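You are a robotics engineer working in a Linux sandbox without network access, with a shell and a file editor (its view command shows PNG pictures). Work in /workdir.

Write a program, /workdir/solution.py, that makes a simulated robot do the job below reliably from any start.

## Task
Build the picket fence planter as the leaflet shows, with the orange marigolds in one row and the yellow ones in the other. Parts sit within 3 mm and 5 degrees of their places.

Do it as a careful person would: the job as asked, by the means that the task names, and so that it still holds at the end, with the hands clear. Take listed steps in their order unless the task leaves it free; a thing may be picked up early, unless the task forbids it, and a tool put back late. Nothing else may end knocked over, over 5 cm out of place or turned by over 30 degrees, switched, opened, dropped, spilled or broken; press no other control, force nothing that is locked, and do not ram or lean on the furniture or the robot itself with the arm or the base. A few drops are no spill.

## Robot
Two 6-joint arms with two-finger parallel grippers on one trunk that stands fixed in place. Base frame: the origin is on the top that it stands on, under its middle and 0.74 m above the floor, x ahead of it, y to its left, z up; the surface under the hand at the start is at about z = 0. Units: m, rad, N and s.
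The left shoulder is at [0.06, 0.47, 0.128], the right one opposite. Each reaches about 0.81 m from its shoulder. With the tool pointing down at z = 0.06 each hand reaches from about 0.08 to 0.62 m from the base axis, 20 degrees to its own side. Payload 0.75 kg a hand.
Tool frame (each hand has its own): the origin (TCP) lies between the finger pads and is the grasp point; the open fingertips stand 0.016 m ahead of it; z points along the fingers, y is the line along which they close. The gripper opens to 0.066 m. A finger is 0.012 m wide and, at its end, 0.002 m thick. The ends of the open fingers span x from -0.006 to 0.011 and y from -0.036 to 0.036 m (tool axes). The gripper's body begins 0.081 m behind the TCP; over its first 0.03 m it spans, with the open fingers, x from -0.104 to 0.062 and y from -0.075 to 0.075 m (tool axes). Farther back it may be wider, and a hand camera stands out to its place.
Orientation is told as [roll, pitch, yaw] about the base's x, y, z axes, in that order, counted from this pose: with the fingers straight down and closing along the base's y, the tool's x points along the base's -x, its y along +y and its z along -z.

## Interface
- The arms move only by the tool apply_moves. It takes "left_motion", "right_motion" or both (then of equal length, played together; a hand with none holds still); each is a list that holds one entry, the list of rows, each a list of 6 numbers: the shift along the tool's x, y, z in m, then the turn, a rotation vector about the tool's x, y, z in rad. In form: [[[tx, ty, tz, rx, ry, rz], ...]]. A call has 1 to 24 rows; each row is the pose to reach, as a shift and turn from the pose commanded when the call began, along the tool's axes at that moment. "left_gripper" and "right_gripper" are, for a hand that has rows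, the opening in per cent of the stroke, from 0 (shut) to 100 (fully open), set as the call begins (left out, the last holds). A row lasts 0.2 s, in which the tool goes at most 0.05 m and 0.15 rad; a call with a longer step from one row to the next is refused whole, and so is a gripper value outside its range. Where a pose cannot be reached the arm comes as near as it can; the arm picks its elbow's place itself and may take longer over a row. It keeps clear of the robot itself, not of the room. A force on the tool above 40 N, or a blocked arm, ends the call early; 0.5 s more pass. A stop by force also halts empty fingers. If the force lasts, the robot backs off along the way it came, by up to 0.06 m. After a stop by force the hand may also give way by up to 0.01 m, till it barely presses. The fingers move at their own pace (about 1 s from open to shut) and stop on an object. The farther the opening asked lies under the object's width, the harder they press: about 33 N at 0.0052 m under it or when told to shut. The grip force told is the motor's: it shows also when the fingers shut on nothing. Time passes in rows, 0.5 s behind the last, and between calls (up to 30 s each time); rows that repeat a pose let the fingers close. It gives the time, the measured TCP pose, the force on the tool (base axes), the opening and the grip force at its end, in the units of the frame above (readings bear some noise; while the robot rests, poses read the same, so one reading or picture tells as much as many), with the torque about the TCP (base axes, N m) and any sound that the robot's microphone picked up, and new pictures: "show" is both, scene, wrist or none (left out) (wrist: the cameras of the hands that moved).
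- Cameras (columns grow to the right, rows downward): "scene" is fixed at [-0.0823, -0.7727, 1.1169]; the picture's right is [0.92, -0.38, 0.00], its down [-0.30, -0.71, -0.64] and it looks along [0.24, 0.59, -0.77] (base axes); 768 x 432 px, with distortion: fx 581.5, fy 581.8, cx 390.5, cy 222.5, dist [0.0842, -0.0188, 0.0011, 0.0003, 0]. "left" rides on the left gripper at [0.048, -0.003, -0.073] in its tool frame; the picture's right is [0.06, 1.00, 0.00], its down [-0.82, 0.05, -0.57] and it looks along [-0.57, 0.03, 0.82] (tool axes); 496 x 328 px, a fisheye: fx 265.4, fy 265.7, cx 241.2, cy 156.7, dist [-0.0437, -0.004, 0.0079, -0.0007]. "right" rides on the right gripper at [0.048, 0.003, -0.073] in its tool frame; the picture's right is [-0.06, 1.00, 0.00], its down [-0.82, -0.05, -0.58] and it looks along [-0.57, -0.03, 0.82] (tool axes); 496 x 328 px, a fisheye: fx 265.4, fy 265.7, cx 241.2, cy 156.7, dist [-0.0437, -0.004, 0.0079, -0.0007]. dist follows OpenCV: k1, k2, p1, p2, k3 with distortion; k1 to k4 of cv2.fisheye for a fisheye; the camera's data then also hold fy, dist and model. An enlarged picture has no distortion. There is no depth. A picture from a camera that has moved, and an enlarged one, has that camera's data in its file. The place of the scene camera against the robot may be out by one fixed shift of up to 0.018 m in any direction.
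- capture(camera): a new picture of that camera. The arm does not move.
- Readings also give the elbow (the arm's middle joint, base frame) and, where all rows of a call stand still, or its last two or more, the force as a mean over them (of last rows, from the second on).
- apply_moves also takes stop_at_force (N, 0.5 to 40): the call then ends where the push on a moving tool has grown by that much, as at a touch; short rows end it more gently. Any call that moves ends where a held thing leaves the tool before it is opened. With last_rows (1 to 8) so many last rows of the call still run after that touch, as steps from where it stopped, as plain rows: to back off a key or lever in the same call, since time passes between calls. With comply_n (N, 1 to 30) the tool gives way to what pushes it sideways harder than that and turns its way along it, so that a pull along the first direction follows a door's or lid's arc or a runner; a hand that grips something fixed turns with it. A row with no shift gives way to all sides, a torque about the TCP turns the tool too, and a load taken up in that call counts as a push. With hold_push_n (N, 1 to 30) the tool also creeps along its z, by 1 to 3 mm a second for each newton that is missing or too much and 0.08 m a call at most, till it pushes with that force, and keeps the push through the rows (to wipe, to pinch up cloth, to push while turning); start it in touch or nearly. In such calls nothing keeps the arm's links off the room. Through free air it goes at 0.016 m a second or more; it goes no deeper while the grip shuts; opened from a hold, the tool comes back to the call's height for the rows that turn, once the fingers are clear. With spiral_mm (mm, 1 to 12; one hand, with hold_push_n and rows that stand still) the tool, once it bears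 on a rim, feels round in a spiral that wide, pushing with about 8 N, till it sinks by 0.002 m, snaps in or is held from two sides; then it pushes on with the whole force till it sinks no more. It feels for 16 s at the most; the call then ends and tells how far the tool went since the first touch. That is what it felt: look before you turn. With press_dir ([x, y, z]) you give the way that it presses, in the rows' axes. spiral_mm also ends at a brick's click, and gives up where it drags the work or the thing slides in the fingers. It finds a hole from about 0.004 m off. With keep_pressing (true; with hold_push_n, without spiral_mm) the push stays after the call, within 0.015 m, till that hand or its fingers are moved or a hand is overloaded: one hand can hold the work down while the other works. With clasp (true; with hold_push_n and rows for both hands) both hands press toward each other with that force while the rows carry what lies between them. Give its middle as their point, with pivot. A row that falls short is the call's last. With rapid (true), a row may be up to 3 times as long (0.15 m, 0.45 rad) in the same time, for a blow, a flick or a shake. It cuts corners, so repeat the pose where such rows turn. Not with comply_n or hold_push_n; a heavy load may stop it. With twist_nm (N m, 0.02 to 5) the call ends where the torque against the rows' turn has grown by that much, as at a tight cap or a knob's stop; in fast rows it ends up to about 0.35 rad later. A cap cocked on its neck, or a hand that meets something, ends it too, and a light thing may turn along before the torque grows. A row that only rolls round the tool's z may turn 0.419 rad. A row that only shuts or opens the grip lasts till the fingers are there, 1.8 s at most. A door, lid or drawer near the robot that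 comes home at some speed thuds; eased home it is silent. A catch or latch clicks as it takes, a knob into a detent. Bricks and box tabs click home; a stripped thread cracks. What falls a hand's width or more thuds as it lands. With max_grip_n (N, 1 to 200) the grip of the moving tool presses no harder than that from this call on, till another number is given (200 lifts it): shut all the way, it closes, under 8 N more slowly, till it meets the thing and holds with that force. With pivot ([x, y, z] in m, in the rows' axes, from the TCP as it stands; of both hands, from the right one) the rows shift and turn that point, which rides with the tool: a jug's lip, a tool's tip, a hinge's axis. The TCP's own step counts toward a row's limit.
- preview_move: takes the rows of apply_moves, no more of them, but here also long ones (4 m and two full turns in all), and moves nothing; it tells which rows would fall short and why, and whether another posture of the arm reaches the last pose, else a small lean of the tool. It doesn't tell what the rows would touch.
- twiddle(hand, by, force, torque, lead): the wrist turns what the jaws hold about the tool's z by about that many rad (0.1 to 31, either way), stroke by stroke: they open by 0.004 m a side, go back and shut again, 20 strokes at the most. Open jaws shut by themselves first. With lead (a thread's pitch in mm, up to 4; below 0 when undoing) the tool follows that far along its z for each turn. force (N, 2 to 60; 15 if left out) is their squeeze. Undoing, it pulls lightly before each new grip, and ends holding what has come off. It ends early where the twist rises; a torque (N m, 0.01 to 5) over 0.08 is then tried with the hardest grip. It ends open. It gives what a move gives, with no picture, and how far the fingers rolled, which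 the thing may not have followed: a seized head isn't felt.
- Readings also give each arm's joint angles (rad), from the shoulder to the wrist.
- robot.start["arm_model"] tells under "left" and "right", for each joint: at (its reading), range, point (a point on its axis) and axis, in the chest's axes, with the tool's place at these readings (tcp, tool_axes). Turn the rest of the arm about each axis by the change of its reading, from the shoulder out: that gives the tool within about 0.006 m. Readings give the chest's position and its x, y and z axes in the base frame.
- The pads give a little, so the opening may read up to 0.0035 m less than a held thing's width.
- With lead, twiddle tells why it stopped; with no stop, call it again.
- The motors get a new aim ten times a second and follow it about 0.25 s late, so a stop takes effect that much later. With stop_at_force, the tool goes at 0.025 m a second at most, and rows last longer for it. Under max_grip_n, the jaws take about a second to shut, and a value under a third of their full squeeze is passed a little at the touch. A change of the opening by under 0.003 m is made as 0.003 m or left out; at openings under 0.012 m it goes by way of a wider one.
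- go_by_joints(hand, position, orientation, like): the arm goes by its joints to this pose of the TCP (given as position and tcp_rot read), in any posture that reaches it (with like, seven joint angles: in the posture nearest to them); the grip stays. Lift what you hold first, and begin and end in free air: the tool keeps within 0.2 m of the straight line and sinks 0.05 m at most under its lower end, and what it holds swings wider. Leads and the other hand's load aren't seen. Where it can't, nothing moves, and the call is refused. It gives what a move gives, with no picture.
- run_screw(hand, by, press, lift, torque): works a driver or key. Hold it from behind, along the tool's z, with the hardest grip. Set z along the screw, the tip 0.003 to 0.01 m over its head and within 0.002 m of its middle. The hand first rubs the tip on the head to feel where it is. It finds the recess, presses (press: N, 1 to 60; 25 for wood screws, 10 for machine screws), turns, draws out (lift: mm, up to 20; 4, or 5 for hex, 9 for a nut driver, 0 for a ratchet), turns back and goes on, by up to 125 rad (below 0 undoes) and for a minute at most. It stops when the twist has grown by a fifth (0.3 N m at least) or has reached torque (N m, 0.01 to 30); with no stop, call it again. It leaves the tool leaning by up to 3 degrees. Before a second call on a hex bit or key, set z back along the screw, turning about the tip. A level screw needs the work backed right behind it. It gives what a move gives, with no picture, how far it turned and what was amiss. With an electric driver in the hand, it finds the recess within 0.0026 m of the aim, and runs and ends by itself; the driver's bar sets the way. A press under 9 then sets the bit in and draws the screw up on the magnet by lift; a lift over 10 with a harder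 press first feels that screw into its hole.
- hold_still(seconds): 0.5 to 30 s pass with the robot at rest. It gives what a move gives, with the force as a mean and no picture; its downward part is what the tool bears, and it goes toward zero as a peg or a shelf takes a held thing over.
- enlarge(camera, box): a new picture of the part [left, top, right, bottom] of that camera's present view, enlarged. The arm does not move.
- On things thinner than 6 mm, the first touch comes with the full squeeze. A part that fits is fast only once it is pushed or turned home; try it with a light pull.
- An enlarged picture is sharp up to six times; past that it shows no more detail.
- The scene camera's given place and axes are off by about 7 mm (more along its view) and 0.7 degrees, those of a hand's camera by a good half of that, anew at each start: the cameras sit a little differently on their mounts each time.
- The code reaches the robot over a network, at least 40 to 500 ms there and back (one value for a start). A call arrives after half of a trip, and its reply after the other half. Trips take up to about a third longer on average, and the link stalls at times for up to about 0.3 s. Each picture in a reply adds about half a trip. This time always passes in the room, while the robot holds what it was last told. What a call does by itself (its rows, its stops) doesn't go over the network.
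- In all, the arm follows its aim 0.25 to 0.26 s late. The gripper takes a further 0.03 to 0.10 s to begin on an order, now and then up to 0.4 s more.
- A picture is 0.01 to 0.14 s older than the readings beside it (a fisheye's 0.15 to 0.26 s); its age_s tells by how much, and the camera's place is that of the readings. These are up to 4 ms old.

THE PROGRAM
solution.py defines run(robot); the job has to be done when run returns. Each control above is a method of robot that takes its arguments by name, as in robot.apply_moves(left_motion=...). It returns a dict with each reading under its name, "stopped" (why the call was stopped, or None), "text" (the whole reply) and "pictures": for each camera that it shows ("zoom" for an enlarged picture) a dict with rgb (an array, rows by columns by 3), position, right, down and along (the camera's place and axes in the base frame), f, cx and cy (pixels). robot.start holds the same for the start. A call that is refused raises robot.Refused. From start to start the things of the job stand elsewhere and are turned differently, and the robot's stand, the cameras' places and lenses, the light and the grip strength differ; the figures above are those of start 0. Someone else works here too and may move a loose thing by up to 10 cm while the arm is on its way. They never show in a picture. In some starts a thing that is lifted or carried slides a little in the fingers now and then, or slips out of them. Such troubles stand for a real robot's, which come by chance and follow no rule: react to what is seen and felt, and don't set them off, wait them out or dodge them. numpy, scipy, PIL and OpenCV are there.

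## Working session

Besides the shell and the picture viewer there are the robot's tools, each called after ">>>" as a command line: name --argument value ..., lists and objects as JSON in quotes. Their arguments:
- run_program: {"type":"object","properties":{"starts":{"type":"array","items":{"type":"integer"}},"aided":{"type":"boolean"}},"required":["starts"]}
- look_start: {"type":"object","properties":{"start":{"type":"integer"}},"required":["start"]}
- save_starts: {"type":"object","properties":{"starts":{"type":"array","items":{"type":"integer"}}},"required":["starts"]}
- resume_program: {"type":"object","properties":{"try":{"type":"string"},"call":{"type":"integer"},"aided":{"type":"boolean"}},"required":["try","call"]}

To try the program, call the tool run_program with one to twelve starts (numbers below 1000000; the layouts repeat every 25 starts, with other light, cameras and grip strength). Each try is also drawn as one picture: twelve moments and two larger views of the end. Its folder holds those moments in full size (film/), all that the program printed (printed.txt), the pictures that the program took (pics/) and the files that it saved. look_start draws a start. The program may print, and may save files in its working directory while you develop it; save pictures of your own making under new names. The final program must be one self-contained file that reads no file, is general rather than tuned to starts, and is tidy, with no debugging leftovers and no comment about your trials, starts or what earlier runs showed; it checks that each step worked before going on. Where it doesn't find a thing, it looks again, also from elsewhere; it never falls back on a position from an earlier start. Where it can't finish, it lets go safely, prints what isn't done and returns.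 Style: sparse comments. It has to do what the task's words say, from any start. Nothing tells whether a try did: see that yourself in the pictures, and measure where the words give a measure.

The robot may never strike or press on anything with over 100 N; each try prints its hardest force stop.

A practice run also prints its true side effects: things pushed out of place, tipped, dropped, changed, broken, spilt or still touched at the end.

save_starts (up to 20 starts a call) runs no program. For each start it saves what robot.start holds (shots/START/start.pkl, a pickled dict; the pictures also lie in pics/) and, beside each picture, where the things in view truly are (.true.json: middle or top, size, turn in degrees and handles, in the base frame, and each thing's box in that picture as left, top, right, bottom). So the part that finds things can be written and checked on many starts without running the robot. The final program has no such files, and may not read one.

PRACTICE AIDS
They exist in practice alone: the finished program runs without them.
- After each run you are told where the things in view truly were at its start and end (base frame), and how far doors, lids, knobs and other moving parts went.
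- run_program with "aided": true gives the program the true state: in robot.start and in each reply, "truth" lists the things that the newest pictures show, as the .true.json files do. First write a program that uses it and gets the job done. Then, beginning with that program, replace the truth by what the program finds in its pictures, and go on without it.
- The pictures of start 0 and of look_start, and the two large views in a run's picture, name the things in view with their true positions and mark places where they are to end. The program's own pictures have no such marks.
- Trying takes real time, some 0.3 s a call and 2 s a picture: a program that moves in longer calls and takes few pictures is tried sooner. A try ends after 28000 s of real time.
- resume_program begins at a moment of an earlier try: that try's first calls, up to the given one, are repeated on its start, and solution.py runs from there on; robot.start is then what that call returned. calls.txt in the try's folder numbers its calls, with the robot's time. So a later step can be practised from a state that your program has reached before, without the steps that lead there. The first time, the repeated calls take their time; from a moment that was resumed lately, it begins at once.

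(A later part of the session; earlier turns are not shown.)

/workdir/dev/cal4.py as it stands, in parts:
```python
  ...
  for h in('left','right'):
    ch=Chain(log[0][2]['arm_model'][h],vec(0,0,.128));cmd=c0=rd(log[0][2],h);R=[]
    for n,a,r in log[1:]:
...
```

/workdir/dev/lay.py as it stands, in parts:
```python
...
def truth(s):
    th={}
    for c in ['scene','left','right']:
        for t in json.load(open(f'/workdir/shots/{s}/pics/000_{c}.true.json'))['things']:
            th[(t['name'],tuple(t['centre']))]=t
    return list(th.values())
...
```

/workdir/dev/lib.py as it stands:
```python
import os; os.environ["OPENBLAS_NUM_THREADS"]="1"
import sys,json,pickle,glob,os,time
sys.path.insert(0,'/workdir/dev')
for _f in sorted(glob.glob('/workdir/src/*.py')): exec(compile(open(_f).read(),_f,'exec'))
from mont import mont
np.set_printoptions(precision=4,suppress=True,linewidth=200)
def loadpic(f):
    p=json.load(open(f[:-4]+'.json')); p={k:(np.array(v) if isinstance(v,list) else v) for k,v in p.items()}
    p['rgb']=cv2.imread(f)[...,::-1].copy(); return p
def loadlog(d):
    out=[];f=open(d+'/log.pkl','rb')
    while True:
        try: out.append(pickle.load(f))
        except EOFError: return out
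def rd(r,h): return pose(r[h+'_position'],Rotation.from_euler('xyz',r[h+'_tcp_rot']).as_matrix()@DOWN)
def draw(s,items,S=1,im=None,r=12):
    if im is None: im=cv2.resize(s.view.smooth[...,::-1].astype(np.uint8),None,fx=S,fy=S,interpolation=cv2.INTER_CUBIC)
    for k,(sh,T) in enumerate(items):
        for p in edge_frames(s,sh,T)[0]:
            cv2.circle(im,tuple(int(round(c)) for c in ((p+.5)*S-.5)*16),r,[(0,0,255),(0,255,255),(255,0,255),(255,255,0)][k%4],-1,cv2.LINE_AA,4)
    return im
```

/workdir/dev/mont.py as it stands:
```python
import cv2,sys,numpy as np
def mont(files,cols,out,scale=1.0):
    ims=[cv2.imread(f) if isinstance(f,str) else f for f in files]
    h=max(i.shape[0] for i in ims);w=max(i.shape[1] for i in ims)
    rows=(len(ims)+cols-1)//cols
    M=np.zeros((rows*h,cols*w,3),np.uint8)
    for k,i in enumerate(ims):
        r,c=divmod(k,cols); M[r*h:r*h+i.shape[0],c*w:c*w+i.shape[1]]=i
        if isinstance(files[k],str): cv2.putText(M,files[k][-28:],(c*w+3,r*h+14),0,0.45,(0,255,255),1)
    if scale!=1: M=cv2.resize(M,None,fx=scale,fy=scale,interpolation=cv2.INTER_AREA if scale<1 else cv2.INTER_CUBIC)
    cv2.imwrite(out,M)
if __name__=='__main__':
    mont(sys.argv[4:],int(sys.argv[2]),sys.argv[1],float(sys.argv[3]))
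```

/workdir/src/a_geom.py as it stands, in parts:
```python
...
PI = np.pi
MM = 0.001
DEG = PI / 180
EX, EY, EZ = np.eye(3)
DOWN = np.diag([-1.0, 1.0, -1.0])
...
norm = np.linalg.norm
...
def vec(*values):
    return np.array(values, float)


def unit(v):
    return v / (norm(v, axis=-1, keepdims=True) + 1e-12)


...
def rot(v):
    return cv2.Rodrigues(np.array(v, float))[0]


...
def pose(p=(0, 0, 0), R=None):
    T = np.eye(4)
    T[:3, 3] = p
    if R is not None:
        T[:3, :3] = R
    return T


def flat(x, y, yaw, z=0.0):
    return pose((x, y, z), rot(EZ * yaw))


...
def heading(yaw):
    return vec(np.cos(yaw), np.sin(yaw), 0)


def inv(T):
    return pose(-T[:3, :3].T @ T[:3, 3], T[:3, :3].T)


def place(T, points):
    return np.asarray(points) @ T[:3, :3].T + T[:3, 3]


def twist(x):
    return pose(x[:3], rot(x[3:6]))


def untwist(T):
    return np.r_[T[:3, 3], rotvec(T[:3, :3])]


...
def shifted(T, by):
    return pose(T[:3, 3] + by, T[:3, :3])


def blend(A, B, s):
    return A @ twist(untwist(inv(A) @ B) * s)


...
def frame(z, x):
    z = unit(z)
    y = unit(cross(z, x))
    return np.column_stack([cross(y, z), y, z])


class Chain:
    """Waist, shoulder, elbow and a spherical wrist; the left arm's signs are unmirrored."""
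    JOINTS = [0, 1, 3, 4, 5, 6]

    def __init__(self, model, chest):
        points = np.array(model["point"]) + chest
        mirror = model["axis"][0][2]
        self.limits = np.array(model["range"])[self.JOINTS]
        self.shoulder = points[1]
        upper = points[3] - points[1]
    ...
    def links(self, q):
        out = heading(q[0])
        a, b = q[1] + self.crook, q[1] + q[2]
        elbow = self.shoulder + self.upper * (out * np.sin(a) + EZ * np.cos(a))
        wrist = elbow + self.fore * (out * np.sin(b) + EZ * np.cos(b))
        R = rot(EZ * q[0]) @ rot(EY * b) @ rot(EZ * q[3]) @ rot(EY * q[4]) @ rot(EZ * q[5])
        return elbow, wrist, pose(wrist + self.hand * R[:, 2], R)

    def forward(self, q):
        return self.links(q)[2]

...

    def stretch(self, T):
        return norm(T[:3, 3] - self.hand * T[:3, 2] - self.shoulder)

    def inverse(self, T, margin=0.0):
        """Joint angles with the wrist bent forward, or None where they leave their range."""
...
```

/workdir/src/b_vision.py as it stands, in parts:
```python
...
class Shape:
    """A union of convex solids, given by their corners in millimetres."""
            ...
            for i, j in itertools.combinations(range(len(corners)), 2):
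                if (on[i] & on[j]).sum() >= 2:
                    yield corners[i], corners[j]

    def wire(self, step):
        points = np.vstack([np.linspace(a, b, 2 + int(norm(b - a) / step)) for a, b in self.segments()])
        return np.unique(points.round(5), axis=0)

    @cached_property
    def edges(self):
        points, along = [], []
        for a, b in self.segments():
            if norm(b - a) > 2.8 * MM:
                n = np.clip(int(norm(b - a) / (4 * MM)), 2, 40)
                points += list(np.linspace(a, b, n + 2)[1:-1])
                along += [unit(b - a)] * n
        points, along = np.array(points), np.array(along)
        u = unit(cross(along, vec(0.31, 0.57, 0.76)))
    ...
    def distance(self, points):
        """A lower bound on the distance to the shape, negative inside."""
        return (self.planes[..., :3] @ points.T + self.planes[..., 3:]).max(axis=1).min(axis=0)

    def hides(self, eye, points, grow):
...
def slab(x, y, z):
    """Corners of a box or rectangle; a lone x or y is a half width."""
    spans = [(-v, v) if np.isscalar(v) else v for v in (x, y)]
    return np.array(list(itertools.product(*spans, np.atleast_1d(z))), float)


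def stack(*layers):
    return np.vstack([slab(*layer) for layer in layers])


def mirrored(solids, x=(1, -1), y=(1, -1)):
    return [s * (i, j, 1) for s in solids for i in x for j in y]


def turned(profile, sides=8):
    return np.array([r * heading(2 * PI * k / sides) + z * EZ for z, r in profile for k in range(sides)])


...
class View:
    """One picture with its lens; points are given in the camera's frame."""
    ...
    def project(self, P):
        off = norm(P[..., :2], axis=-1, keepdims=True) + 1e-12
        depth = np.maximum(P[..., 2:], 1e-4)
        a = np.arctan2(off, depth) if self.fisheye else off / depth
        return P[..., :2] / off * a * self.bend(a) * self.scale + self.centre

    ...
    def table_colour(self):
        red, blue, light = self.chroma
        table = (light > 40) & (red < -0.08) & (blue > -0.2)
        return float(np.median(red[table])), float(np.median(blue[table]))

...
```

View /workdir/pics/m.png

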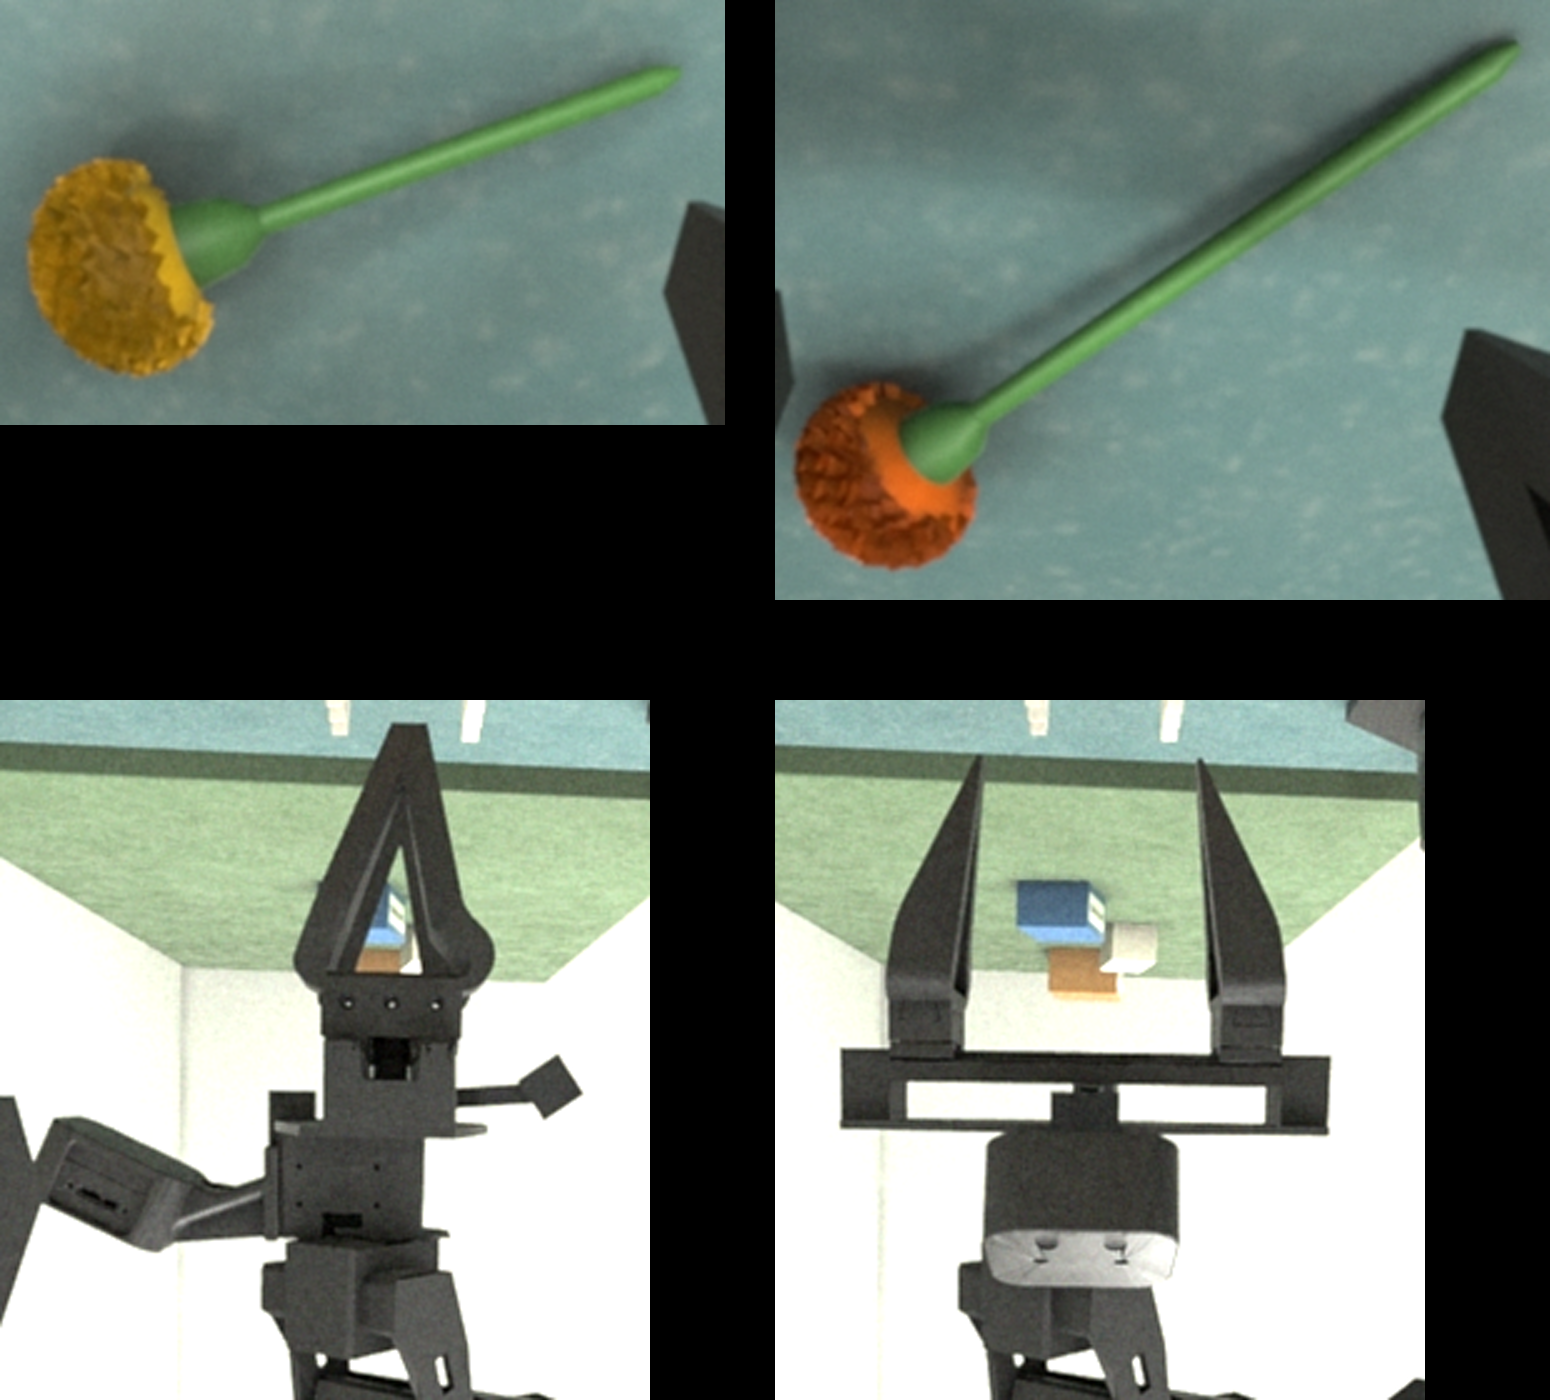

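```bash
cd /workdir && cat > dev/an4.py <<'E'
from lib import *
log=loadlog('/workdir/runs/008_start4');h='right'
ch=Chain(log[0][2]['arm_model'][h],vec(0,0,.128));cmd=pose(log[0][2][h+'_position'],DOWN);Q=[];C=[]
for n,a,r in log[1:]:
    cmd=cmd@twist(np.array(a[h+'_motion'][0][-1]));Q.append(ch.inverse(rd(r,h)));C.append(ch.inverse(cmd))
Q,C=np.array(Q),np.array(C);im=np.full((840,1200,3),255,np.uint8)
for j in range(6):
    y0=70+140*j;k=[7,1.7,2.7,3.9,3.9,3.9][j]*1000
    cv2.putText(im,f'j{j} grid 5 mrad',(5,y0-55),0,.5,(0,0,0))
    for g in range(-8,9):
        if abs(g*.005*k)<68: cv2.line(im,(0,int(y0-g*.005*k)),(1200,int(y0-g*.005*k)),(220,220,220))
    for A,col in((C,(255,0,0)),(Q,(0,0,255))):
        p=np.c_[np.arange(len(A))*7+10,y0-(A[:,j]-C[0,j])*k].astype(int);cv2.polylines(im,[p],False,col)
        for x in p: cv2.circle(im,tuple(x),2,col,-1)
cv2.imwrite('/workdir/pics/fr.png',im)
t=np.array([r['t'] for n,a,r in log[1:]]);nr=np.array([len(a[h+'_motion'][0]) for n,a,r in log[1:]]);print(np.diff(t)[:20])
pickle.dump((t,nr,Q,C),open('/tmp/fr.pkl','wb'))
E
python dev/an4.py
```

```text
[0.7 0.8 0.7 0.8 0.7 0.8 0.7 0.8 0.9 0.9 0.8 0.8 0.7 0.8 0.7 2.4 2.3 2.4 0.7 0.8]
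```

View /workdir/pics/fr.png

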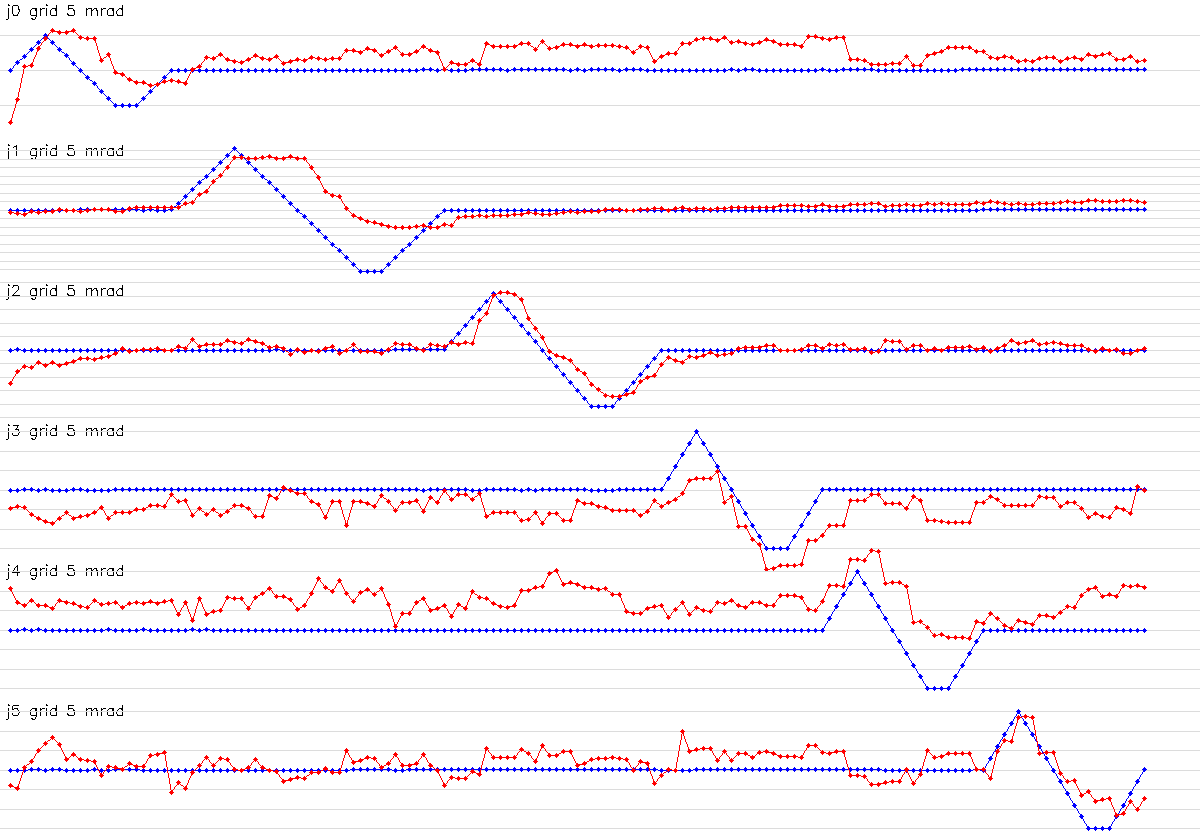

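```bash
cd /workdir && python - <<'E'
import sys;sys.path.insert(0,'/workdir/dev')
from lib import *
data=pickle.load(open('dev/cal.pkl','rb'))
for s,d in data.items():
  for h in('left','right'):
    R=[r for r in d['rows'] if r['h']==h]
    M=[inv(rd(r['r'],h))@r['told'] for r in R]
    print(s,h,len(R),(np.array([untwist(m@inv(M[0])) for m in M]).std(0)*1000).round(2))
t,nr,Q,C=pickle.load(open('/tmp/fr.pkl','rb'))
ch=Chain(data[5]['st']['arm_model']['right'],vec(0,0,.128))
P=np.array([rot(-EZ*C[0,0])@(ch.forward(q)[:3,3]-ch.forward(c)[:3,3]) for q,c in zip(Q,C)])*1000
print(P[95:165].T.round(1))
E
cat dev/e3.py; grep -m3 -n "" runs/008_start4/calls.txt | cut -c1-300; python -c "
import sys;sys.path.insert(0,'/workdir/dev')
from lib import *
print(loadlog('runs/008_start4')[30][2]['text'])"
```

```text
5 left 48 [0.2  0.23 0.14 0.82 0.77 0.66]
5 right 48 [0.33 0.28 0.16 0.9  0.82 0.57]
20 left 48 [0.27 0.28 0.16 0.69 0.71 0.57]
20 right 48 [0.37 0.45 0.18 0.56 0.84 0.65]
13 left 48 [0.27 0.23 0.16 0.81 0.68 0.61]
13 right 48 [0.4  0.34 0.22 0.8  0.72 0.54]
[[ 0.1 -0.  -0.1 -0.4 -0.4 -0.6 -0.7 -0.7 -1.  -1.2 -1.3 -1.5 -1.5 -1.5 -1.6 -1.5 -1.5 -1.5 -1.6 -1.3 -1.3 -1.4 -2.  -1.4 -0.9 -1.1 -0.5 -1.2 -1.8 -2.4 -2.5 -3.  -3.5 -3.1 -2.4 -3.  -2.8 -2.5 -2.4
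  -2.6 -2.  -1.5 -0.9 -0.9 -0.5 -0.5 -0.6 -0.6 -1.  -1.  -1.1 -1.1 -1.2 -1.2 -1.2 -1.4 -1.4 -1.5 -2.  -1.9 -1.8 -1.6 -1.6 -1.6 -1.6 -1.6 -2.  -2.1]
 [-0.2  0.2  0.3  0.2  0.7  1.2  1.8  1.2  1.6  0.9  1.3  1.1  1.5  1.2  1.1  1.   1.   0.5  0.   1.1  0.7  0.3  0.6  0.8  0.8  0.3  0.3  0.2  0.1  0.1 -0.2 -0.1 -0.1  0.1  0.  -0.1 -0.3 -0.1  0.
   0.3  0.3  0.3  0.3  0.7  0.8  0.6  0.4  0.3  0.2 -0.   0.  -0.   0.5  0.6  0.6 -0.1  0.3  0.4 -0.1 -0.1 -0.  -0.   0.   0.  -0.  -0.   0.7  0.6]
 [ 0.6  0.5  0.3  0.1 -0.1 -0.2 -0.3 -0.4 -0.9 -1.3 -1.4 -1.5 -1.6 -1.7 -1.7 -1.8 -1.8 -1.8 -1.9 -2.  -2.1 -2.2 -2.3 -2.  -1.9 -2.  -1.8 -2.1 -2.3 -2.6 -3.  -3.2 -3.4 -2.9 -2.9 -3.  -3.  -2.9 -2.9
  -3.  -2.7 -2.5 -2.4 -2.5 -2.4 -2.5 -2.6 -2.7 -2.8 -2.8 -2.9 -3.  -3.  -3.  -3.1 -3.3 -3.3 -3.3 -3.5 -3.4 -3.2 -3.1 -3.  -3.  -3.1 -3.2 -3.1 -3.2]]
def run(robot):
    robot=Rec(robot)
    A={h:XArm(robot,h) for h in ('left','right')}
    t=[t for t in robot.start['truth'] if t['name']=='planter base'][0]
    c=vec(*t['centre'])
    rng=np.random.default_rng(1)
    park={'left':pose((0.28,0.47,0.22),DOWN),'right':pose((0.28,-0.47,0.22),DOWN)}
    for h in A:
        for g in (0,50,100):
            A[h].go(park[h],grip=g,hold=5); robot.enlarge(camera=h,box=[100,20,390,310])
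    for h,a in A.items():
        n=0
        while n<36:
            T=a.aim(c,rng.uniform(-180,180),rng.uniform(30,100),rng.uniform(.24,.36),up=0.25)
            T=T@a.mount@pose(R=rot(EX*.25)@rot(EZ*rng.uniform(-.5,.5))@rot(EX*-.25))@inv(a.mount)
            q=a.c.inverse(T,0.1)
            if q is None or q[4]<0.3 or a.c.stretch(T)>.595: continue
            q0=a.c.inverse(a.cmd);ok=True
            for s in np.linspace(0,1,15):
                P=place(a.c.forward(q0+(q-q0)*s),[[0,0,.016]]+list(itertools.product((-.13,.062),(-.075,.075),(-.08,-.15))))
                if P[:,2].min()<.1 or (P[:,0]-.5*P[:,2]).max()>.44 or P[:,0].min()<.05: ok=False
            if not ok: continue
            if a.go(T,hold=3): a.zoom(c,.125)
            n+=1
            if n==20:
                for j in range(6):
                    for sg in (1,-1):
                        a.go(a.c.forward(q+np.eye(6)[j]*sg*0.06));a.go(T,hold=3);a.zoom(c,.125)
        a.go(park[h])
    L,R=A['left'],A['right']
    for yaw in (0,-PI/2,PI/2):
        L.go(pose((.3,.17,.14),rot(EZ*yaw)@DOWN))
        R.go(R.aim((.3,.17,.23),90,0,.38,up=.2));R.zoom((.3,.17,.23),.16)
1:1 2.6 s apply_moves
2:2 3.3 s apply_moves
3:3 4.1 s apply_moves
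t: 30.0
left_position: [0.3521, 0.0395, 0.2176]
left_tcp_rot: [0.012, 0.012, -0.002]
left_wrist_force: [0.4, -0.3, -0.1]
left_moment: [0.01, -0.06, -0.03]
left_finger_gap: 0.0659
left_finger_force: 0.1
left_joint angles: [0.974, 0.71, 0.0, 0.517, 0.005, 1.93, 0.972]
left_elbow: [0.196, 0.2709, 0.3162]
right_position: [0.3593, -0.1009, 0.1408]
right_tcp_rot: [0.108, -0.361, 0.583]
right_wrist_force: [-2.3, -4.1, 0.6]
right_moment: [0.15, -0.08, 0.04]
right_finger_gap: 0.0659
right_finger_force: 0.1
right_joint angles: [0.89, 0.187, 0.0, 1.674, -0.005, 0.906, 0.29]
right_elbow: [0.1321, -0.381, 0.4119]
right joints allow a turn about the tool's z of: [2.618, -3.316]
chest position: [0.0001, -0.0, 0.128]
chest axes: [[1.0, 0.0, 0.0], [0.0, 1.0, 0.0], [0.0, 0.0, 1.0]]
```

```bash
cd /workdir && python - <<'E'
import sys;sys.path.insert(0,'/workdir/dev')
from lay import *
import collections
print(collections.Counter((t['name'],tuple(t['size'])) for s in range(25) for t in truth(s)))
print([(s,t['centre'],t['yaw']) for s in range(25) for t in truth(s) if 'carton' in t['name']])
E
cat > src/c_parts.py <<'E'


# ---------------------------------------------------------------- the kit and the hands

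HOLE_RADIUS = 3 * MM
HOLE_DEPTH = 30 * MM
PLATE, POST, BLOCK_TOP, FINGERTIP = 12 * MM, 70 * MM, 36 * MM, 16 * MM
STROKE = 66 * MM
HOLES = [side * vec(x, 17.5, 0) * MM + BLOCK_TOP * EZ for side in (1, -1) for x in (62.5, 12.5, -37.5)]
Grip = namedtuple("Grip", "pose width opening cost")
Kind = namedtuple("Kind", "name shape hull patches grips turns rest", defaults=((), (), (), pose()))
HALF_TURNS = [flat(0, 0, 0), flat(0, 0, PI)]


class Stalk(Shape):
    """A flower, turned about z, with the tip of its stem at the origin."""
    STEM = 2.4
    CALYX = [(-38, STEM), (-35, 5), (-30, 6.4), (-25, 6.5)]
    HEAD = [(-25, 10), (-20, 15.5), (-13, 17), (-6, 14), (-1.5, 7), (0, 1)]

    def __init__(self, length):
        stem = np.array([(0, 0.7), (6, self.STEM), (length + self.CALYX[0][0], self.STEM)])
        parts = [stem, np.add(self.CALYX, (length, 0)), np.add(self.HEAD, (length, 0))]
        super().__init__([turned(part) for part in parts])
        self.neck, self.heart = stem[-1, 0] * MM, (length - 13) * MM
        rings = []
        for part, step, rough in zip(parts, (2.5, 1.5, 3), (0, 0.2, 0.9)):
            for a, b in zip(part, part[1:]):
                slope = np.arctan2(*(b - a)[::-1])
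                rings += [(*p * MM, slope, rough * MM) for p in np.linspace(a, b, 3 + int(norm(b - a) / step))[1:-1]]
        self.rings = np.array(rings)

    def outline(self, eye):
        z, r, slope, rough = np.tile(self.rings, (2, 1)).T
        cosine = (r + np.tan(slope) * (eye[2] - z)) / (np.hypot(*eye[:2]) + 1e-9)
        a = np.arctan2(eye[1], eye[0]) + np.repeat([1, -1], len(self.rings)) * np.arccos(np.clip(cosine, -1, 1))
        out = np.column_stack([np.cos(a), np.sin(a), 0 * a])
        points = out * r[:, None] + np.outer(z, EZ)
        along = out * np.sin(slope)[:, None] + np.outer(np.cos(slope), EZ)
        seen = (np.abs(cosine) < 1) & ~self.hides(eye, points, -0.3 * MM)
        return points[seen], along[seen], rough[seen]


class Fingertips:
    """The edges of the fingertips that the hand's own camera sees against the table."""
    LINES = [((-5, 0, 16), (5, 0, 16)), ((-5, 0, 16), (-19.5, 4.1, -24)), ((5, 2, 16), (10.9, 15.4, -14))]

    def __init__(self, gap):
        ends = np.vstack(mirrored([np.array(self.LINES) * MM + (gap / 2 - 0.1 * MM) * EY], x=(1,)))
        self.points = np.vstack([np.linspace(a, b, 16)[1:-1] for a, b in ends])
        self.along = np.repeat(unit(ends[:, 1] - ends[:, 0]), 14, axis=0)

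    def outline(self, eye):
        return self.points, self.along, np.zeros(len(self.points))


def finger_solids(gap_mm):
    middle = ((-24, 15.5), (5, 25), -35)
    finger = [stack((5, (0, 2), 16), middle), stack(middle, ((-31, 25), (6, 28), -48), ((-24, 19), (6, 28), -78))]
    return mirrored([solid + gap_mm / 2 * EY for solid in finger], x=(1,))


PALM = [slab((-25, 20), 76, (-106, -77)), slab((18, 60), 13, (-103, -72)), slab((-43, 27), 31, (-225, -95)),
        slab((-120, -40), 25, (-150, -100))]
FOREARM = Shape([slab(33, 38, (-35, 320))])
UPPER_ARM = Shape([slab(55, 50, (0, 330))])
ARM_FOOT = Shape([slab((-130, 105), 105, (0, 25)), slab((-130, 65), 65, (0, 165))])
POLE = Shape([turned([(0, 52), (55, 52)]), stack((32, 32, 55), ((-260, 0), 45, 620))])


@cache
def fingers_shape(gap_mm):
    return Shape(finger_solids(gap_mm))


@cache
def hand_shape(gap_mm):
    return Shape(finger_solids(gap_mm) + PALM)


@cache
def hand_skin(gap_mm):
    """Points on the hand, with the extra berth that each is given."""
    solids = finger_solids(gap_mm)
    skins = [Shape(part).skin(step * MM) for part, step in ((solids[:2], 3.5), (solids[2:], 8), (PALM, 13))]
    return np.vstack(skins), np.repeat(vec(0, 2, 5) * MM, [len(skin) for skin in skins])


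def top_grips(spots, width, opening):
    """Grips across an upright part, with the fingertips at (x, z) and the hand leaning along it."""
    return [Grip(pose(vec(x, 0, z) * MM, rot(EY * lean * DEG) @ DOWN) @ roll @ pose(-FINGERTIP * EZ),
                 width * MM, opening * MM, abs(x) / 60 + (lean / 60) ** 2)
            for x, z in spots for lean in range(-60, 61, 15) for roll in HALF_TURNS]


def flower_kind(colour, length):
    shape = Stalk(length)

    def grip(at, depth, lean, roll, width, opening, cost):
        T = pose(at * EZ, rot(EY * (90 + lean) * DEG)) @ roll @ pose((depth * MM - FINGERTIP) * EZ)
        return Grip(T, width * MM, opening * MM, cost + (lean / 50) ** 2)

    grips = [grip(shape.neck - below * MM, 6, lean, roll, 4.8, 18, below / 60)
             for below in (7, 13, 20, 30, 44) for lean in (-35, -20, -7, 7, 20, 35) for roll in HALF_TURNS]
    grips += [grip(shape.heart, 5, lean, roll, 33, 50, 1.0) for lean in (-35, -15, 7, 30, 55) for roll in HALF_TURNS]
    grips = [g for g in grips if g.width > 0.02 or
             Shape([shape.solids[2] / MM]).distance(place(g.pose, hand_skin(4)[0])).min() > 1.5 * MM]
    tilt = np.arcsin(15 * MM / shape.heart)
    rest = pose(2 * MM * EZ, rot(EY * (PI / 2 - tilt))) 
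    return Kind(colour + " marigold", shape, shape, (), grips, [flat(0, 0, k * PI / 12) for k in range(24)],
                shifted(rest, -shape.neck * EX))


def panel_kind(name, pickets, half):
    xs = (np.arange(pickets) - (pickets - 1) / 2) * 18.7
    span = xs[-1] + 7
    picket = np.vstack([slab(7, 3.45, (0, 60)), [(0, 3.45, 70), (0, -3.45, 70)]])
    shape = Shape([picket + x * EX for x in xs] + mirrored([slab((half - 8, half), 2, (0, 52))], y=(1,))
                  + [slab(half - 8, 2, z) for z in ((10, 18), (35, 43))])
    hull = Shape([stack((span, 3.5, (0, 60)), (span - 7, 3.5, 70)), slab(half, 2, (0, 52))])
    patches = [("white", [slab(span, 4, z)]) for z in (35, 55)]
    spots = [(x, z) for x in xs if abs(x) < 50 for z in (44, 52)]
    return Kind(name + " panel", shape, hull, patches, top_grips(spots, 6.9, 20), HALF_TURNS)


def holder_kind(name, half):
    ridges = mirrored([slab(half, y, (8, 20)) for y in ((12, 23.4), (32.5, 44))], x=(1,))
    shape = Shape([slab(half, 44, (0, 8))] + ridges)
    return Kind(name + " panel holder", shape, shape, [("wood", [slab(half, 44, 16)])])


def base_kind():
    def column(x, y, inset_x, inset_y):
        return stack((x, y, (12, 67)), (np.add(x, inset_x), np.add(y, inset_y), 70)) + (87, 42, 0)

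    low, high, none = (1.4, 0), (0, -1.4), (0, 0)
    post = [column((-3.2, 8), (-3.2, 8), low, low), column((-8, -3.2), (2.55, 8), none, low),
            column((2.55, 8), (-8, -3.2), low, none), column((-8, -2.55), (-8, -2.55), high, high)]
    ribs = (mirrored([stack((60, (28.6, 31.6), (12, 13)), (60, (30, 31.6), 15))], x=(1,))
            + mirrored([stack(((75.6, 78.6), 20, (12, 13)), ((77, 78.6), 20, 15))], y=(1,)))
    plate = [slab(99.6, 54.6, (0, 12))]
    return Kind("base", Shape(plate + mirrored(post) + ribs), Shape(plate + mirrored([slab((79, 95), (34, 50), (12, 70))])),
                [("wood", [slab(100, 55, 12)]), ("white", mirrored([slab((79, 95), (34, 50), 62)]))])


def box_kind(name, colour, x, y, z, holes=(), grips=()):
    shape = Shape([slab(x, y, (0, z))], holes)
    return Kind(name, shape, shape, [(colour, [slab(x, y, z)])], grips, HALF_TURNS)


BASE = base_kind()
BLOCK = box_kind("stem block", "green", 75, 28, 36, HOLES, top_grips([(x, 15) for x in range(-45, 46, 15)], 56, 66))
STAND = box_kind("flower stand", "wood", 100, 25, 40)
LONG, SHORT = panel_kind("long", 8, 83.5), panel_kind("short", 3, 38.5)
LONG_HOLDER, SHORT_HOLDER = holder_kind("long", 78.5), holder_kind("short", 33.5)
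ORANGE, YELLOW = flower_kind("orange", 140), flower_kind("yellow", 110)
EASEL = Shape([stack((210, 97, 0), (210, (37, 39), 265))])
LEAFLET = Kind("leaflet", EASEL, EASEL, [("white", [slab(210, 97, 0)])])
E
python - <<'E'
s=open('/workdir/src/b_vision.py').read()
a=s.index('    def wire(self');b=s.index('    @cached_property\n    def edges')
s=s[:a]+'''    @cache
    def skin(self, step):
        points = [self.corners]
        for corners in self.solids:
            for triangle in corners[ConvexHull(corners).simplices]:
                n = 1 + int(1.5 * np.ptp(triangle, axis=0).max() / step)
                points.append(np.array([(i, j, n - i - j) for i in range(n + 1) for j in range(n + 1 - i)]) @ triangle / n)
        points = np.vstack(points)
        return points[np.unique(np.rint(points / step) + 0.0, axis=0, return_index=True)[1]]

'''+s[b:]
open('/workdir/src/b_vision.py','w').write(s)
E
python - <<'E'
import sys,time;sys.path.insert(0,'/workdir/dev');t=time.time()
from lib import *
print(time.time()-t,len(hand_skin(18)[0]),np.unique(hand_skin(18)[1],return_counts=True),len(YELLOW.grips),len(LONG.grips),len(BLOCK.grips),len(BASE.shape.edges[0]),len(LONG.shape.edges[0]))
for g in YELLOW.grips: print((place(g.pose,vec(0,0,.01))*1000).round()[2],g.pose[2,[0,2]].round(2),end='; ')
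E
```

```text
Counter({('plastic marigold', (0.036, 0.036, 0.11)): 75, ('plastic marigold', (0.036, 0.036, 0.14)): 75, ('long fence panel', (0.167, 0.007, 0.07)): 50, ('short fence panel', (0.077, 0.007, 0.07)): 50, ('flower stand', (0.2, 0.05, 0.04)): 50, ('planter base', (0.2, 0.11, 0.07)): 25, ('stem block', (0.15, 0.056, 0.036)): 25, ('long panel holder', (0.157, 0.088, 0.02)): 25, ('short panel holder', (0.067, 0.088, 0.02)): 21, ('leaflet', (0.42, 0.193, 0.265)): 4})
[]
0.47014880180358887 1577 (array([0.   , 0.002, 0.005]), array([810, 276, 491])) 68 216 126 1864 912
65.0 [-0.82  0.57]; 65.0 [0.82 0.57]; 65.0 [-0.94  0.34]; 65.0 [0.94 0.34]; 65.0 [-0.99  0.12]; 65.0 [0.99 0.12]; 65.0 [-0.99 -0.12]; 65.0 [ 0.99 -0.12]; 65.0 [-0.94 -0.34]; 65.0 [ 0.94 -0.34]; 65.0 [ 0.82 -0.57]; 59.0 [-0.82  0.57]; 59.0 [0.82 0.57]; 59.0 [-0.94  0.34]; 59.0 [0.94 0.34]; 59.0 [-0.99  0.12]; 59.0 [0.99 0.12]; 59.0 [-0.99 -0.12]; 59.0 [ 0.99 -0.12]; 59.0 [-0.94 -0.34]; 59.0 [ 0.94 -0.34]; 59.0 [ 0.82 -0.57]; 52.0 [-0.82  0.57]; 52.0 [0.82 0.57]; 52.0 [-0.94  0.34]; 52.0 [0.94 0.34]; 52.0 [-0.99  0.12]; 52.0 [0.99 0.12]; 52.0 [-0.99 -0.12]; 52.0 [ 0.99 -0.12]; 52.0 [-0.94 -0.34]; 52.0 [ 0.94 -0.34]; 52.0 [-0.82 -0.57]; 52.0 [ 0.82 -0.57]; 42.0 [-0.82  0.57]; 42.0 [0.82 0.57]; 42.0 [-0.94  0.34]; 42.0 [0.94 0.34]; 42.0 [-0.99  0.12]; 42.0 [0.99 0.12]; 42.0 [-0.99 -0.12]; 42.0 [ 0.99 -0.12]; 42.0 [-0.94 -0.34]; 42.0 [ 0.94 -0.34]; 42.0 [-0.82 -0.57]; 42.0 [ 0.82 -0.57]; 28.0 [-0.82  0.57]; 28.0 [0.82 0.57]; 28.0 [-0.94  0.34]; 28.0 [0.94 0.34]; 28.0 [-0.99  0.12]; 28.0 [0.99 0.12]; 28.0 [-0.99 -0.12]; 28.0 [ 0.99 -0.12]; 28.0 [-0.94 -0.34]; 28.0 [ 0.94 -0.34]; 28.0 [-0.82 -0.57]; 28.0 [ 0.82 -0.57]; 96.0 [-0.82  0.57]; 96.0 [0.82 0.57]; 97.0 [-0.97  0.26]; 97.0 [0.97 0.26]; 97.0 [-0.99 -0.12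]; 97.0 [ 0.99 -0.12]; 98.0 [-0.87 -0.5 ]; 98.0 [ 0.87 -0.5 ]; 98.0 [-0.57 -0.82]; 98.0 [ 0.57 -0.82]; 
```

```bash
cd /workdir && python - <<'E'
import sys,time;sys.path.insert(0,'/workdir/dev')
from lib import *
for s in (1,2,3,4,9,10,12,13,14,20,23,24):
    o={}
    for n,a,r in loadlog(f'runs/009_start{s}'):
        for t in r.get('truth',[]):
            if not any(k in t['name'] for k in('mari','panel','stand','base','block')): o[t['name']]=(t['centre'],t['size'],t['yaw'])
    print(s,o)
E
cat > src/d_arm.py <<'E'


# ---------------------------------------------------------------- arms

class Trouble(Exception):
    """A step did not go as planned."""


class Arm:
    """One arm. Its readings are taken to true poses by a mounting, joint offsets and a camera mount."""
    SPREAD = np.r_[[8 * MM] * 3, [0.012] * 3, [0.012] * 3, [0.06] * 3, [6 * MM] * 3, [0.02] * 3]
    SAG = vec(0, 11, 0, 0, 5, 0) * 1e-3
    PLAY = vec(1.5, 13, 4, 1.5, 1.5, 1.5) * 1e-3
    EAGER = vec(0.5, 4, 1, 0.3, 0.3, 0.3)

    def __init__(self, call, start, name):
        self.call, self.name = call, name
        self.side = 1 if name == "left" else -1
        self.chain = Chain(start["arm_model"][name], np.round(start["chest position"], 3))
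        self.q = self.load = None
        self.read(start)
        self.command = pose(self.reading[:3, 3], DOWN)
        self.trim = -self.SAG
        view = View(start["pictures"][name])
        self.cast, self.lens = view.table_colour(), view
        self.told_mount = inv(self.reading) @ view.told
        self.eye = shifted(self.told_mount, -2.6 * MM * EX)
        self.calibrate(np.zeros(18))

    def read(self, reply):
        turn = Rotation.from_euler("xyz", reply[self.name + "_tcp_rot"]).as_matrix()
        self.reading = pose(reply[self.name + "_position"], turn @ DOWN)
        self.gap = reply[self.name + "_finger_gap"]
        self.q = self.chain.inverse(self.reading)

    def calibrate(self, errors):
        self.errors, self.offsets = errors, errors[6:12]
        self.stand = pose(self.chain.shoulder) @ twist(errors[:6]) @ pose(-self.chain.shoulder)
        self.mount = self.told_mount @ twist(errors[12:])
        self.to_tool = self.mount @ inv(self.eye)
        self.undo = inv(self.stand), inv(self.to_tool)

    def tool(self, q):
        return self.stand @ self.chain.forward(q + self.offsets) @ self.to_tool

    @property
    def pose(self):
        return self.tool(self.q)

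    def limbs(self, q):
        """Poses of the foot, the upper arm, the forearm and the tool."""
        elbow, wrist, flange = self.chain.links(q + self.offsets)
        shoulder, across = self.chain.shoulder, heading(q[0] + PI / 2)
        limbs = [flat(*shoulder[:2], 0), pose(shoulder, frame(elbow - shoulder, across)),
                 pose(elbow, frame(wrist - elbow, across)), flange @ self.to_tool]
        return [self.stand @ limb for limb in limbs]

    def bodies(self):
        return list(zip((ARM_FOOT, UPPER_ARM, FOREARM, hand_shape(round(self.gap / MM))), self.limbs(self.q)))

    def ease(self, q):
        """How far a posture is from the joint limits, from full stretch and from a straight wrist."""
        low, high = self.chain.limits.T
        return min((q - low).min(), (high - q).min(), q[2] - self.chain.crook - 0.3, q[4] - 0.22)

    def solve(self, T, ease=0.06):
        q = self.chain.inverse(self.undo[0] @ T @ self.undo[1]) - self.offsets
        return q if self.ease(q) > ease else None

    def play(self, postures, **options):
        poses = [self.chain.forward(q) for q in postures]
        for first in range(0, len(poses), 24):
            batch = poses[first:first + 24]
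            rows = [untwist(inv(self.command) @ T).tolist() for T in batch]
            reply = self.call("apply_moves", **{self.name + "_motion": [rows]}, **options)
            self.command = batch[-1]
            if reply["stopped"]:
                self.command = self.chain.forward(self.q - self.SAG)
                raise Trouble(f"the {self.name} arm stopped: {reply['stopped']}")

    def follow(self, corners, pace=1.0, rest=0):
        postures = [self.chain.inverse(self.command)]
        for corner in corners:
            count, longest = 1, 1
            while longest >= 1:
                count = int(np.ceil(count * longest))
                line = np.linspace(postures[-1], corner, count + 1)
                poses = [self.chain.forward(q) for q in line]
                steps = np.array([untwist(inv(a) @ b) for a, b in zip(poses, poses[1:])])
                longest = max(norm(steps[:, :3], axis=1).max() / 0.045, norm(steps[:, 3:], axis=1).max() / 0.14,
                              np.abs(line[1] - line[0]).max() / 0.2) / pace
            postures += list(line[1:])
        self.play(postures[1:] + postures[-1:] * rest)

    def travel(self, route):
        self.trim = -self.SAG
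        self.follow([q + self.trim for q in route], pace=0.75 if self.load else 1.0, rest=1)

    def steer(self, T):
        """A short move that leans against the joints' friction and learns from what is left."""
        goal = self.solve(T, ease=0.0)
        if goal is None:
            raise Trouble(f"the {self.name} arm cannot reach on")
        far = norm(T[:3, 3] - self.pose[:3, 3]) > 8 * MM
        self.follow([goal + self.trim + np.clip((goal - self.q) * self.EAGER, -self.PLAY, self.PLAY)], 0.3, int(far))
        self.trim = np.clip(self.trim + np.clip(0.5 * (goal - self.q), -0.004, 0.004), -0.04, 0.04)

    def miss(self, T, points):
        return place(self.pose, points) - place(T, points)

    def settle(self, T, points=(FINGERTIP * EZ,), within=1.0 * MM, tries=6):
        for _ in range(tries):
            self.steer(T)
            if norm(self.miss(T, points) * (1, 1, 0.5), axis=1).max() < within:
                break

    def glide(self, T, step=15 * MM, start=None):
        start = self.pose if start is None else start
        count = int(np.ceil(norm(T[:3, 3] - start[:3, 3]) / step))
        for k in range(count):
            self.steer(blend(start, T, (k + 1) / count))

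    def relax(self):
        self.follow([self.q + self.trim])

    def jaws(self, opening, force=200):
        options = {self.name + "_gripper": float(np.clip(100 * opening / STROKE, 0, 100)), "max_grip_n": force}
        self.play([self.chain.inverse(self.command)] * (1 if opening else 3), **options)

    def picture(self, points=None):
        """The whole view, or the part of it that holds the points."""
        if points is not None:
            pixels = self.lens.project(place(inv(self.pose @ self.eye), points))
            half = np.clip(np.ptp(pixels, axis=0).max() / 2 + 14, 45, self.lens.size[1] / 2)
            middle = np.clip((pixels.min(axis=0) + pixels.max(axis=0)) / 2, half, self.lens.size - half)
            box = [int(v) for v in (*(middle - half), *(middle + half))]
            return View(self.call("enlarge", camera=self.name, box=box)["pictures"]["zoom"], self.cast)
        return View(self.call("capture", camera=self.name)["pictures"][self.name], self.cast)
E
python - <<'E'
s=open('/workdir/src/a_geom.py').read()
a=s.index('    def stretch(self');
s=s[:a]+'''    def inverse(self, T):
        """Joint angles with the wrist bent forward; out of reach, the arm is straight."""
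        w = T[:3, 3] - self.hand * T[:3, 2] - self.shoulder
        cosine = np.clip((w @ w - self.upper ** 2 - self.fore ** 2) / (2 * self.upper * self.fore), -1, 1)
        bend = np.arccos(cosine)
        a = np.arctan2(np.hypot(w[0], w[1]), w[2])
        a -= np.arctan2(self.fore * np.sin(bend), self.upper + self.fore * cosine)
        waist = np.arctan2(w[1], w[0])
        M = (rot(EZ * waist) @ rot(EY * (a + bend))).T @ T[:3, :3]
        return vec(waist, a - self.crook, bend + self.crook, np.arctan2(M[1, 2], M[0, 2]),
                   np.arccos(np.clip(M[2, 2], -1, 1)), np.arctan2(M[2, 1], -M[2, 0]))
'''
s=s.replace('''"""Waist, shoulder, elbow and a spherical wrist; the left arm's signs are unmirrored."""''','''"""Waist, shoulder, elbow and a spherical wrist."""''')
open('/workdir/src/a_geom.py','w').write(s)
E
```

```text
1 {'leaflet': ([0.687, 0.043, 0.133], [0.42, 0.193, 0.265], -89.0), 'stock carton': ([0.72, -0.57, 0.055], [0.2, 0.14, 0.11], -93.0)}
2 {'leaflet': ([0.64, -0.007, 0.133], [0.42, 0.193, 0.265], -92.0), 'stock carton': ([0.67, -0.57, 0.055], [0.2, 0.14, 0.11], -93.0)}
3 {'leaflet': ([0.679, -0.123, 0.133], [0.42, 0.193, 0.265], -95.0), 'stock carton': ([0.72, -0.57, 0.055], [0.2, 0.14, 0.11], -93.0)}
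4 {'leaflet': ([0.701, -0.206, 0.133], [0.42, 0.193, 0.265], -93.0)}
9 {'leaflet': ([0.637, 0.029, 0.133], [0.42, 0.193, 0.265], -87.0), 'stock carton': ([0.67, -0.52, 0.055], [0.2, 0.14, 0.11], -93.0)}
10 {'leaflet': ([0.664, -0.096, 0.133], [0.42, 0.193, 0.265], -90.0)}
12 {'leaflet': ([0.71, -0.177, 0.133], [0.42, 0.193, 0.265], -91.0)}
13 {'leaflet': ([0.599, -0.05, 0.133], [0.42, 0.193, 0.265], -90.0), 'stock carton': ([0.62, -0.57, 0.055], [0.2, 0.14, 0.11], -93.0)}
14 {'stock carton': ([0.67, -0.57, 0.055], [0.2, 0.14, 0.11], -93.0), 'leaflet': ([0.645, -0.04, 0.133], [0.42, 0.193, 0.265], -90.0)}
20 {'leaflet': ([0.573, 0.041, 0.133], [0.42, 0.193, 0.265], -95.0), 'stock carton': ([0.62, -0.57, 0.055], [0.2, 0.14, 0.11], -93.0)}
23 {'stock carton': ([0.67, -0.52, 0.055], [0.2, 0.14, 0.11], -93.0)}
24 {'leaflet': ([0.565, -0.152, 0.133], [0.42, 0.193, 0.265], -87.0), 'stock carton': ([0.62, -0.67, 0.055], [0.2, 0.14, 0.11], -93.0)}
```

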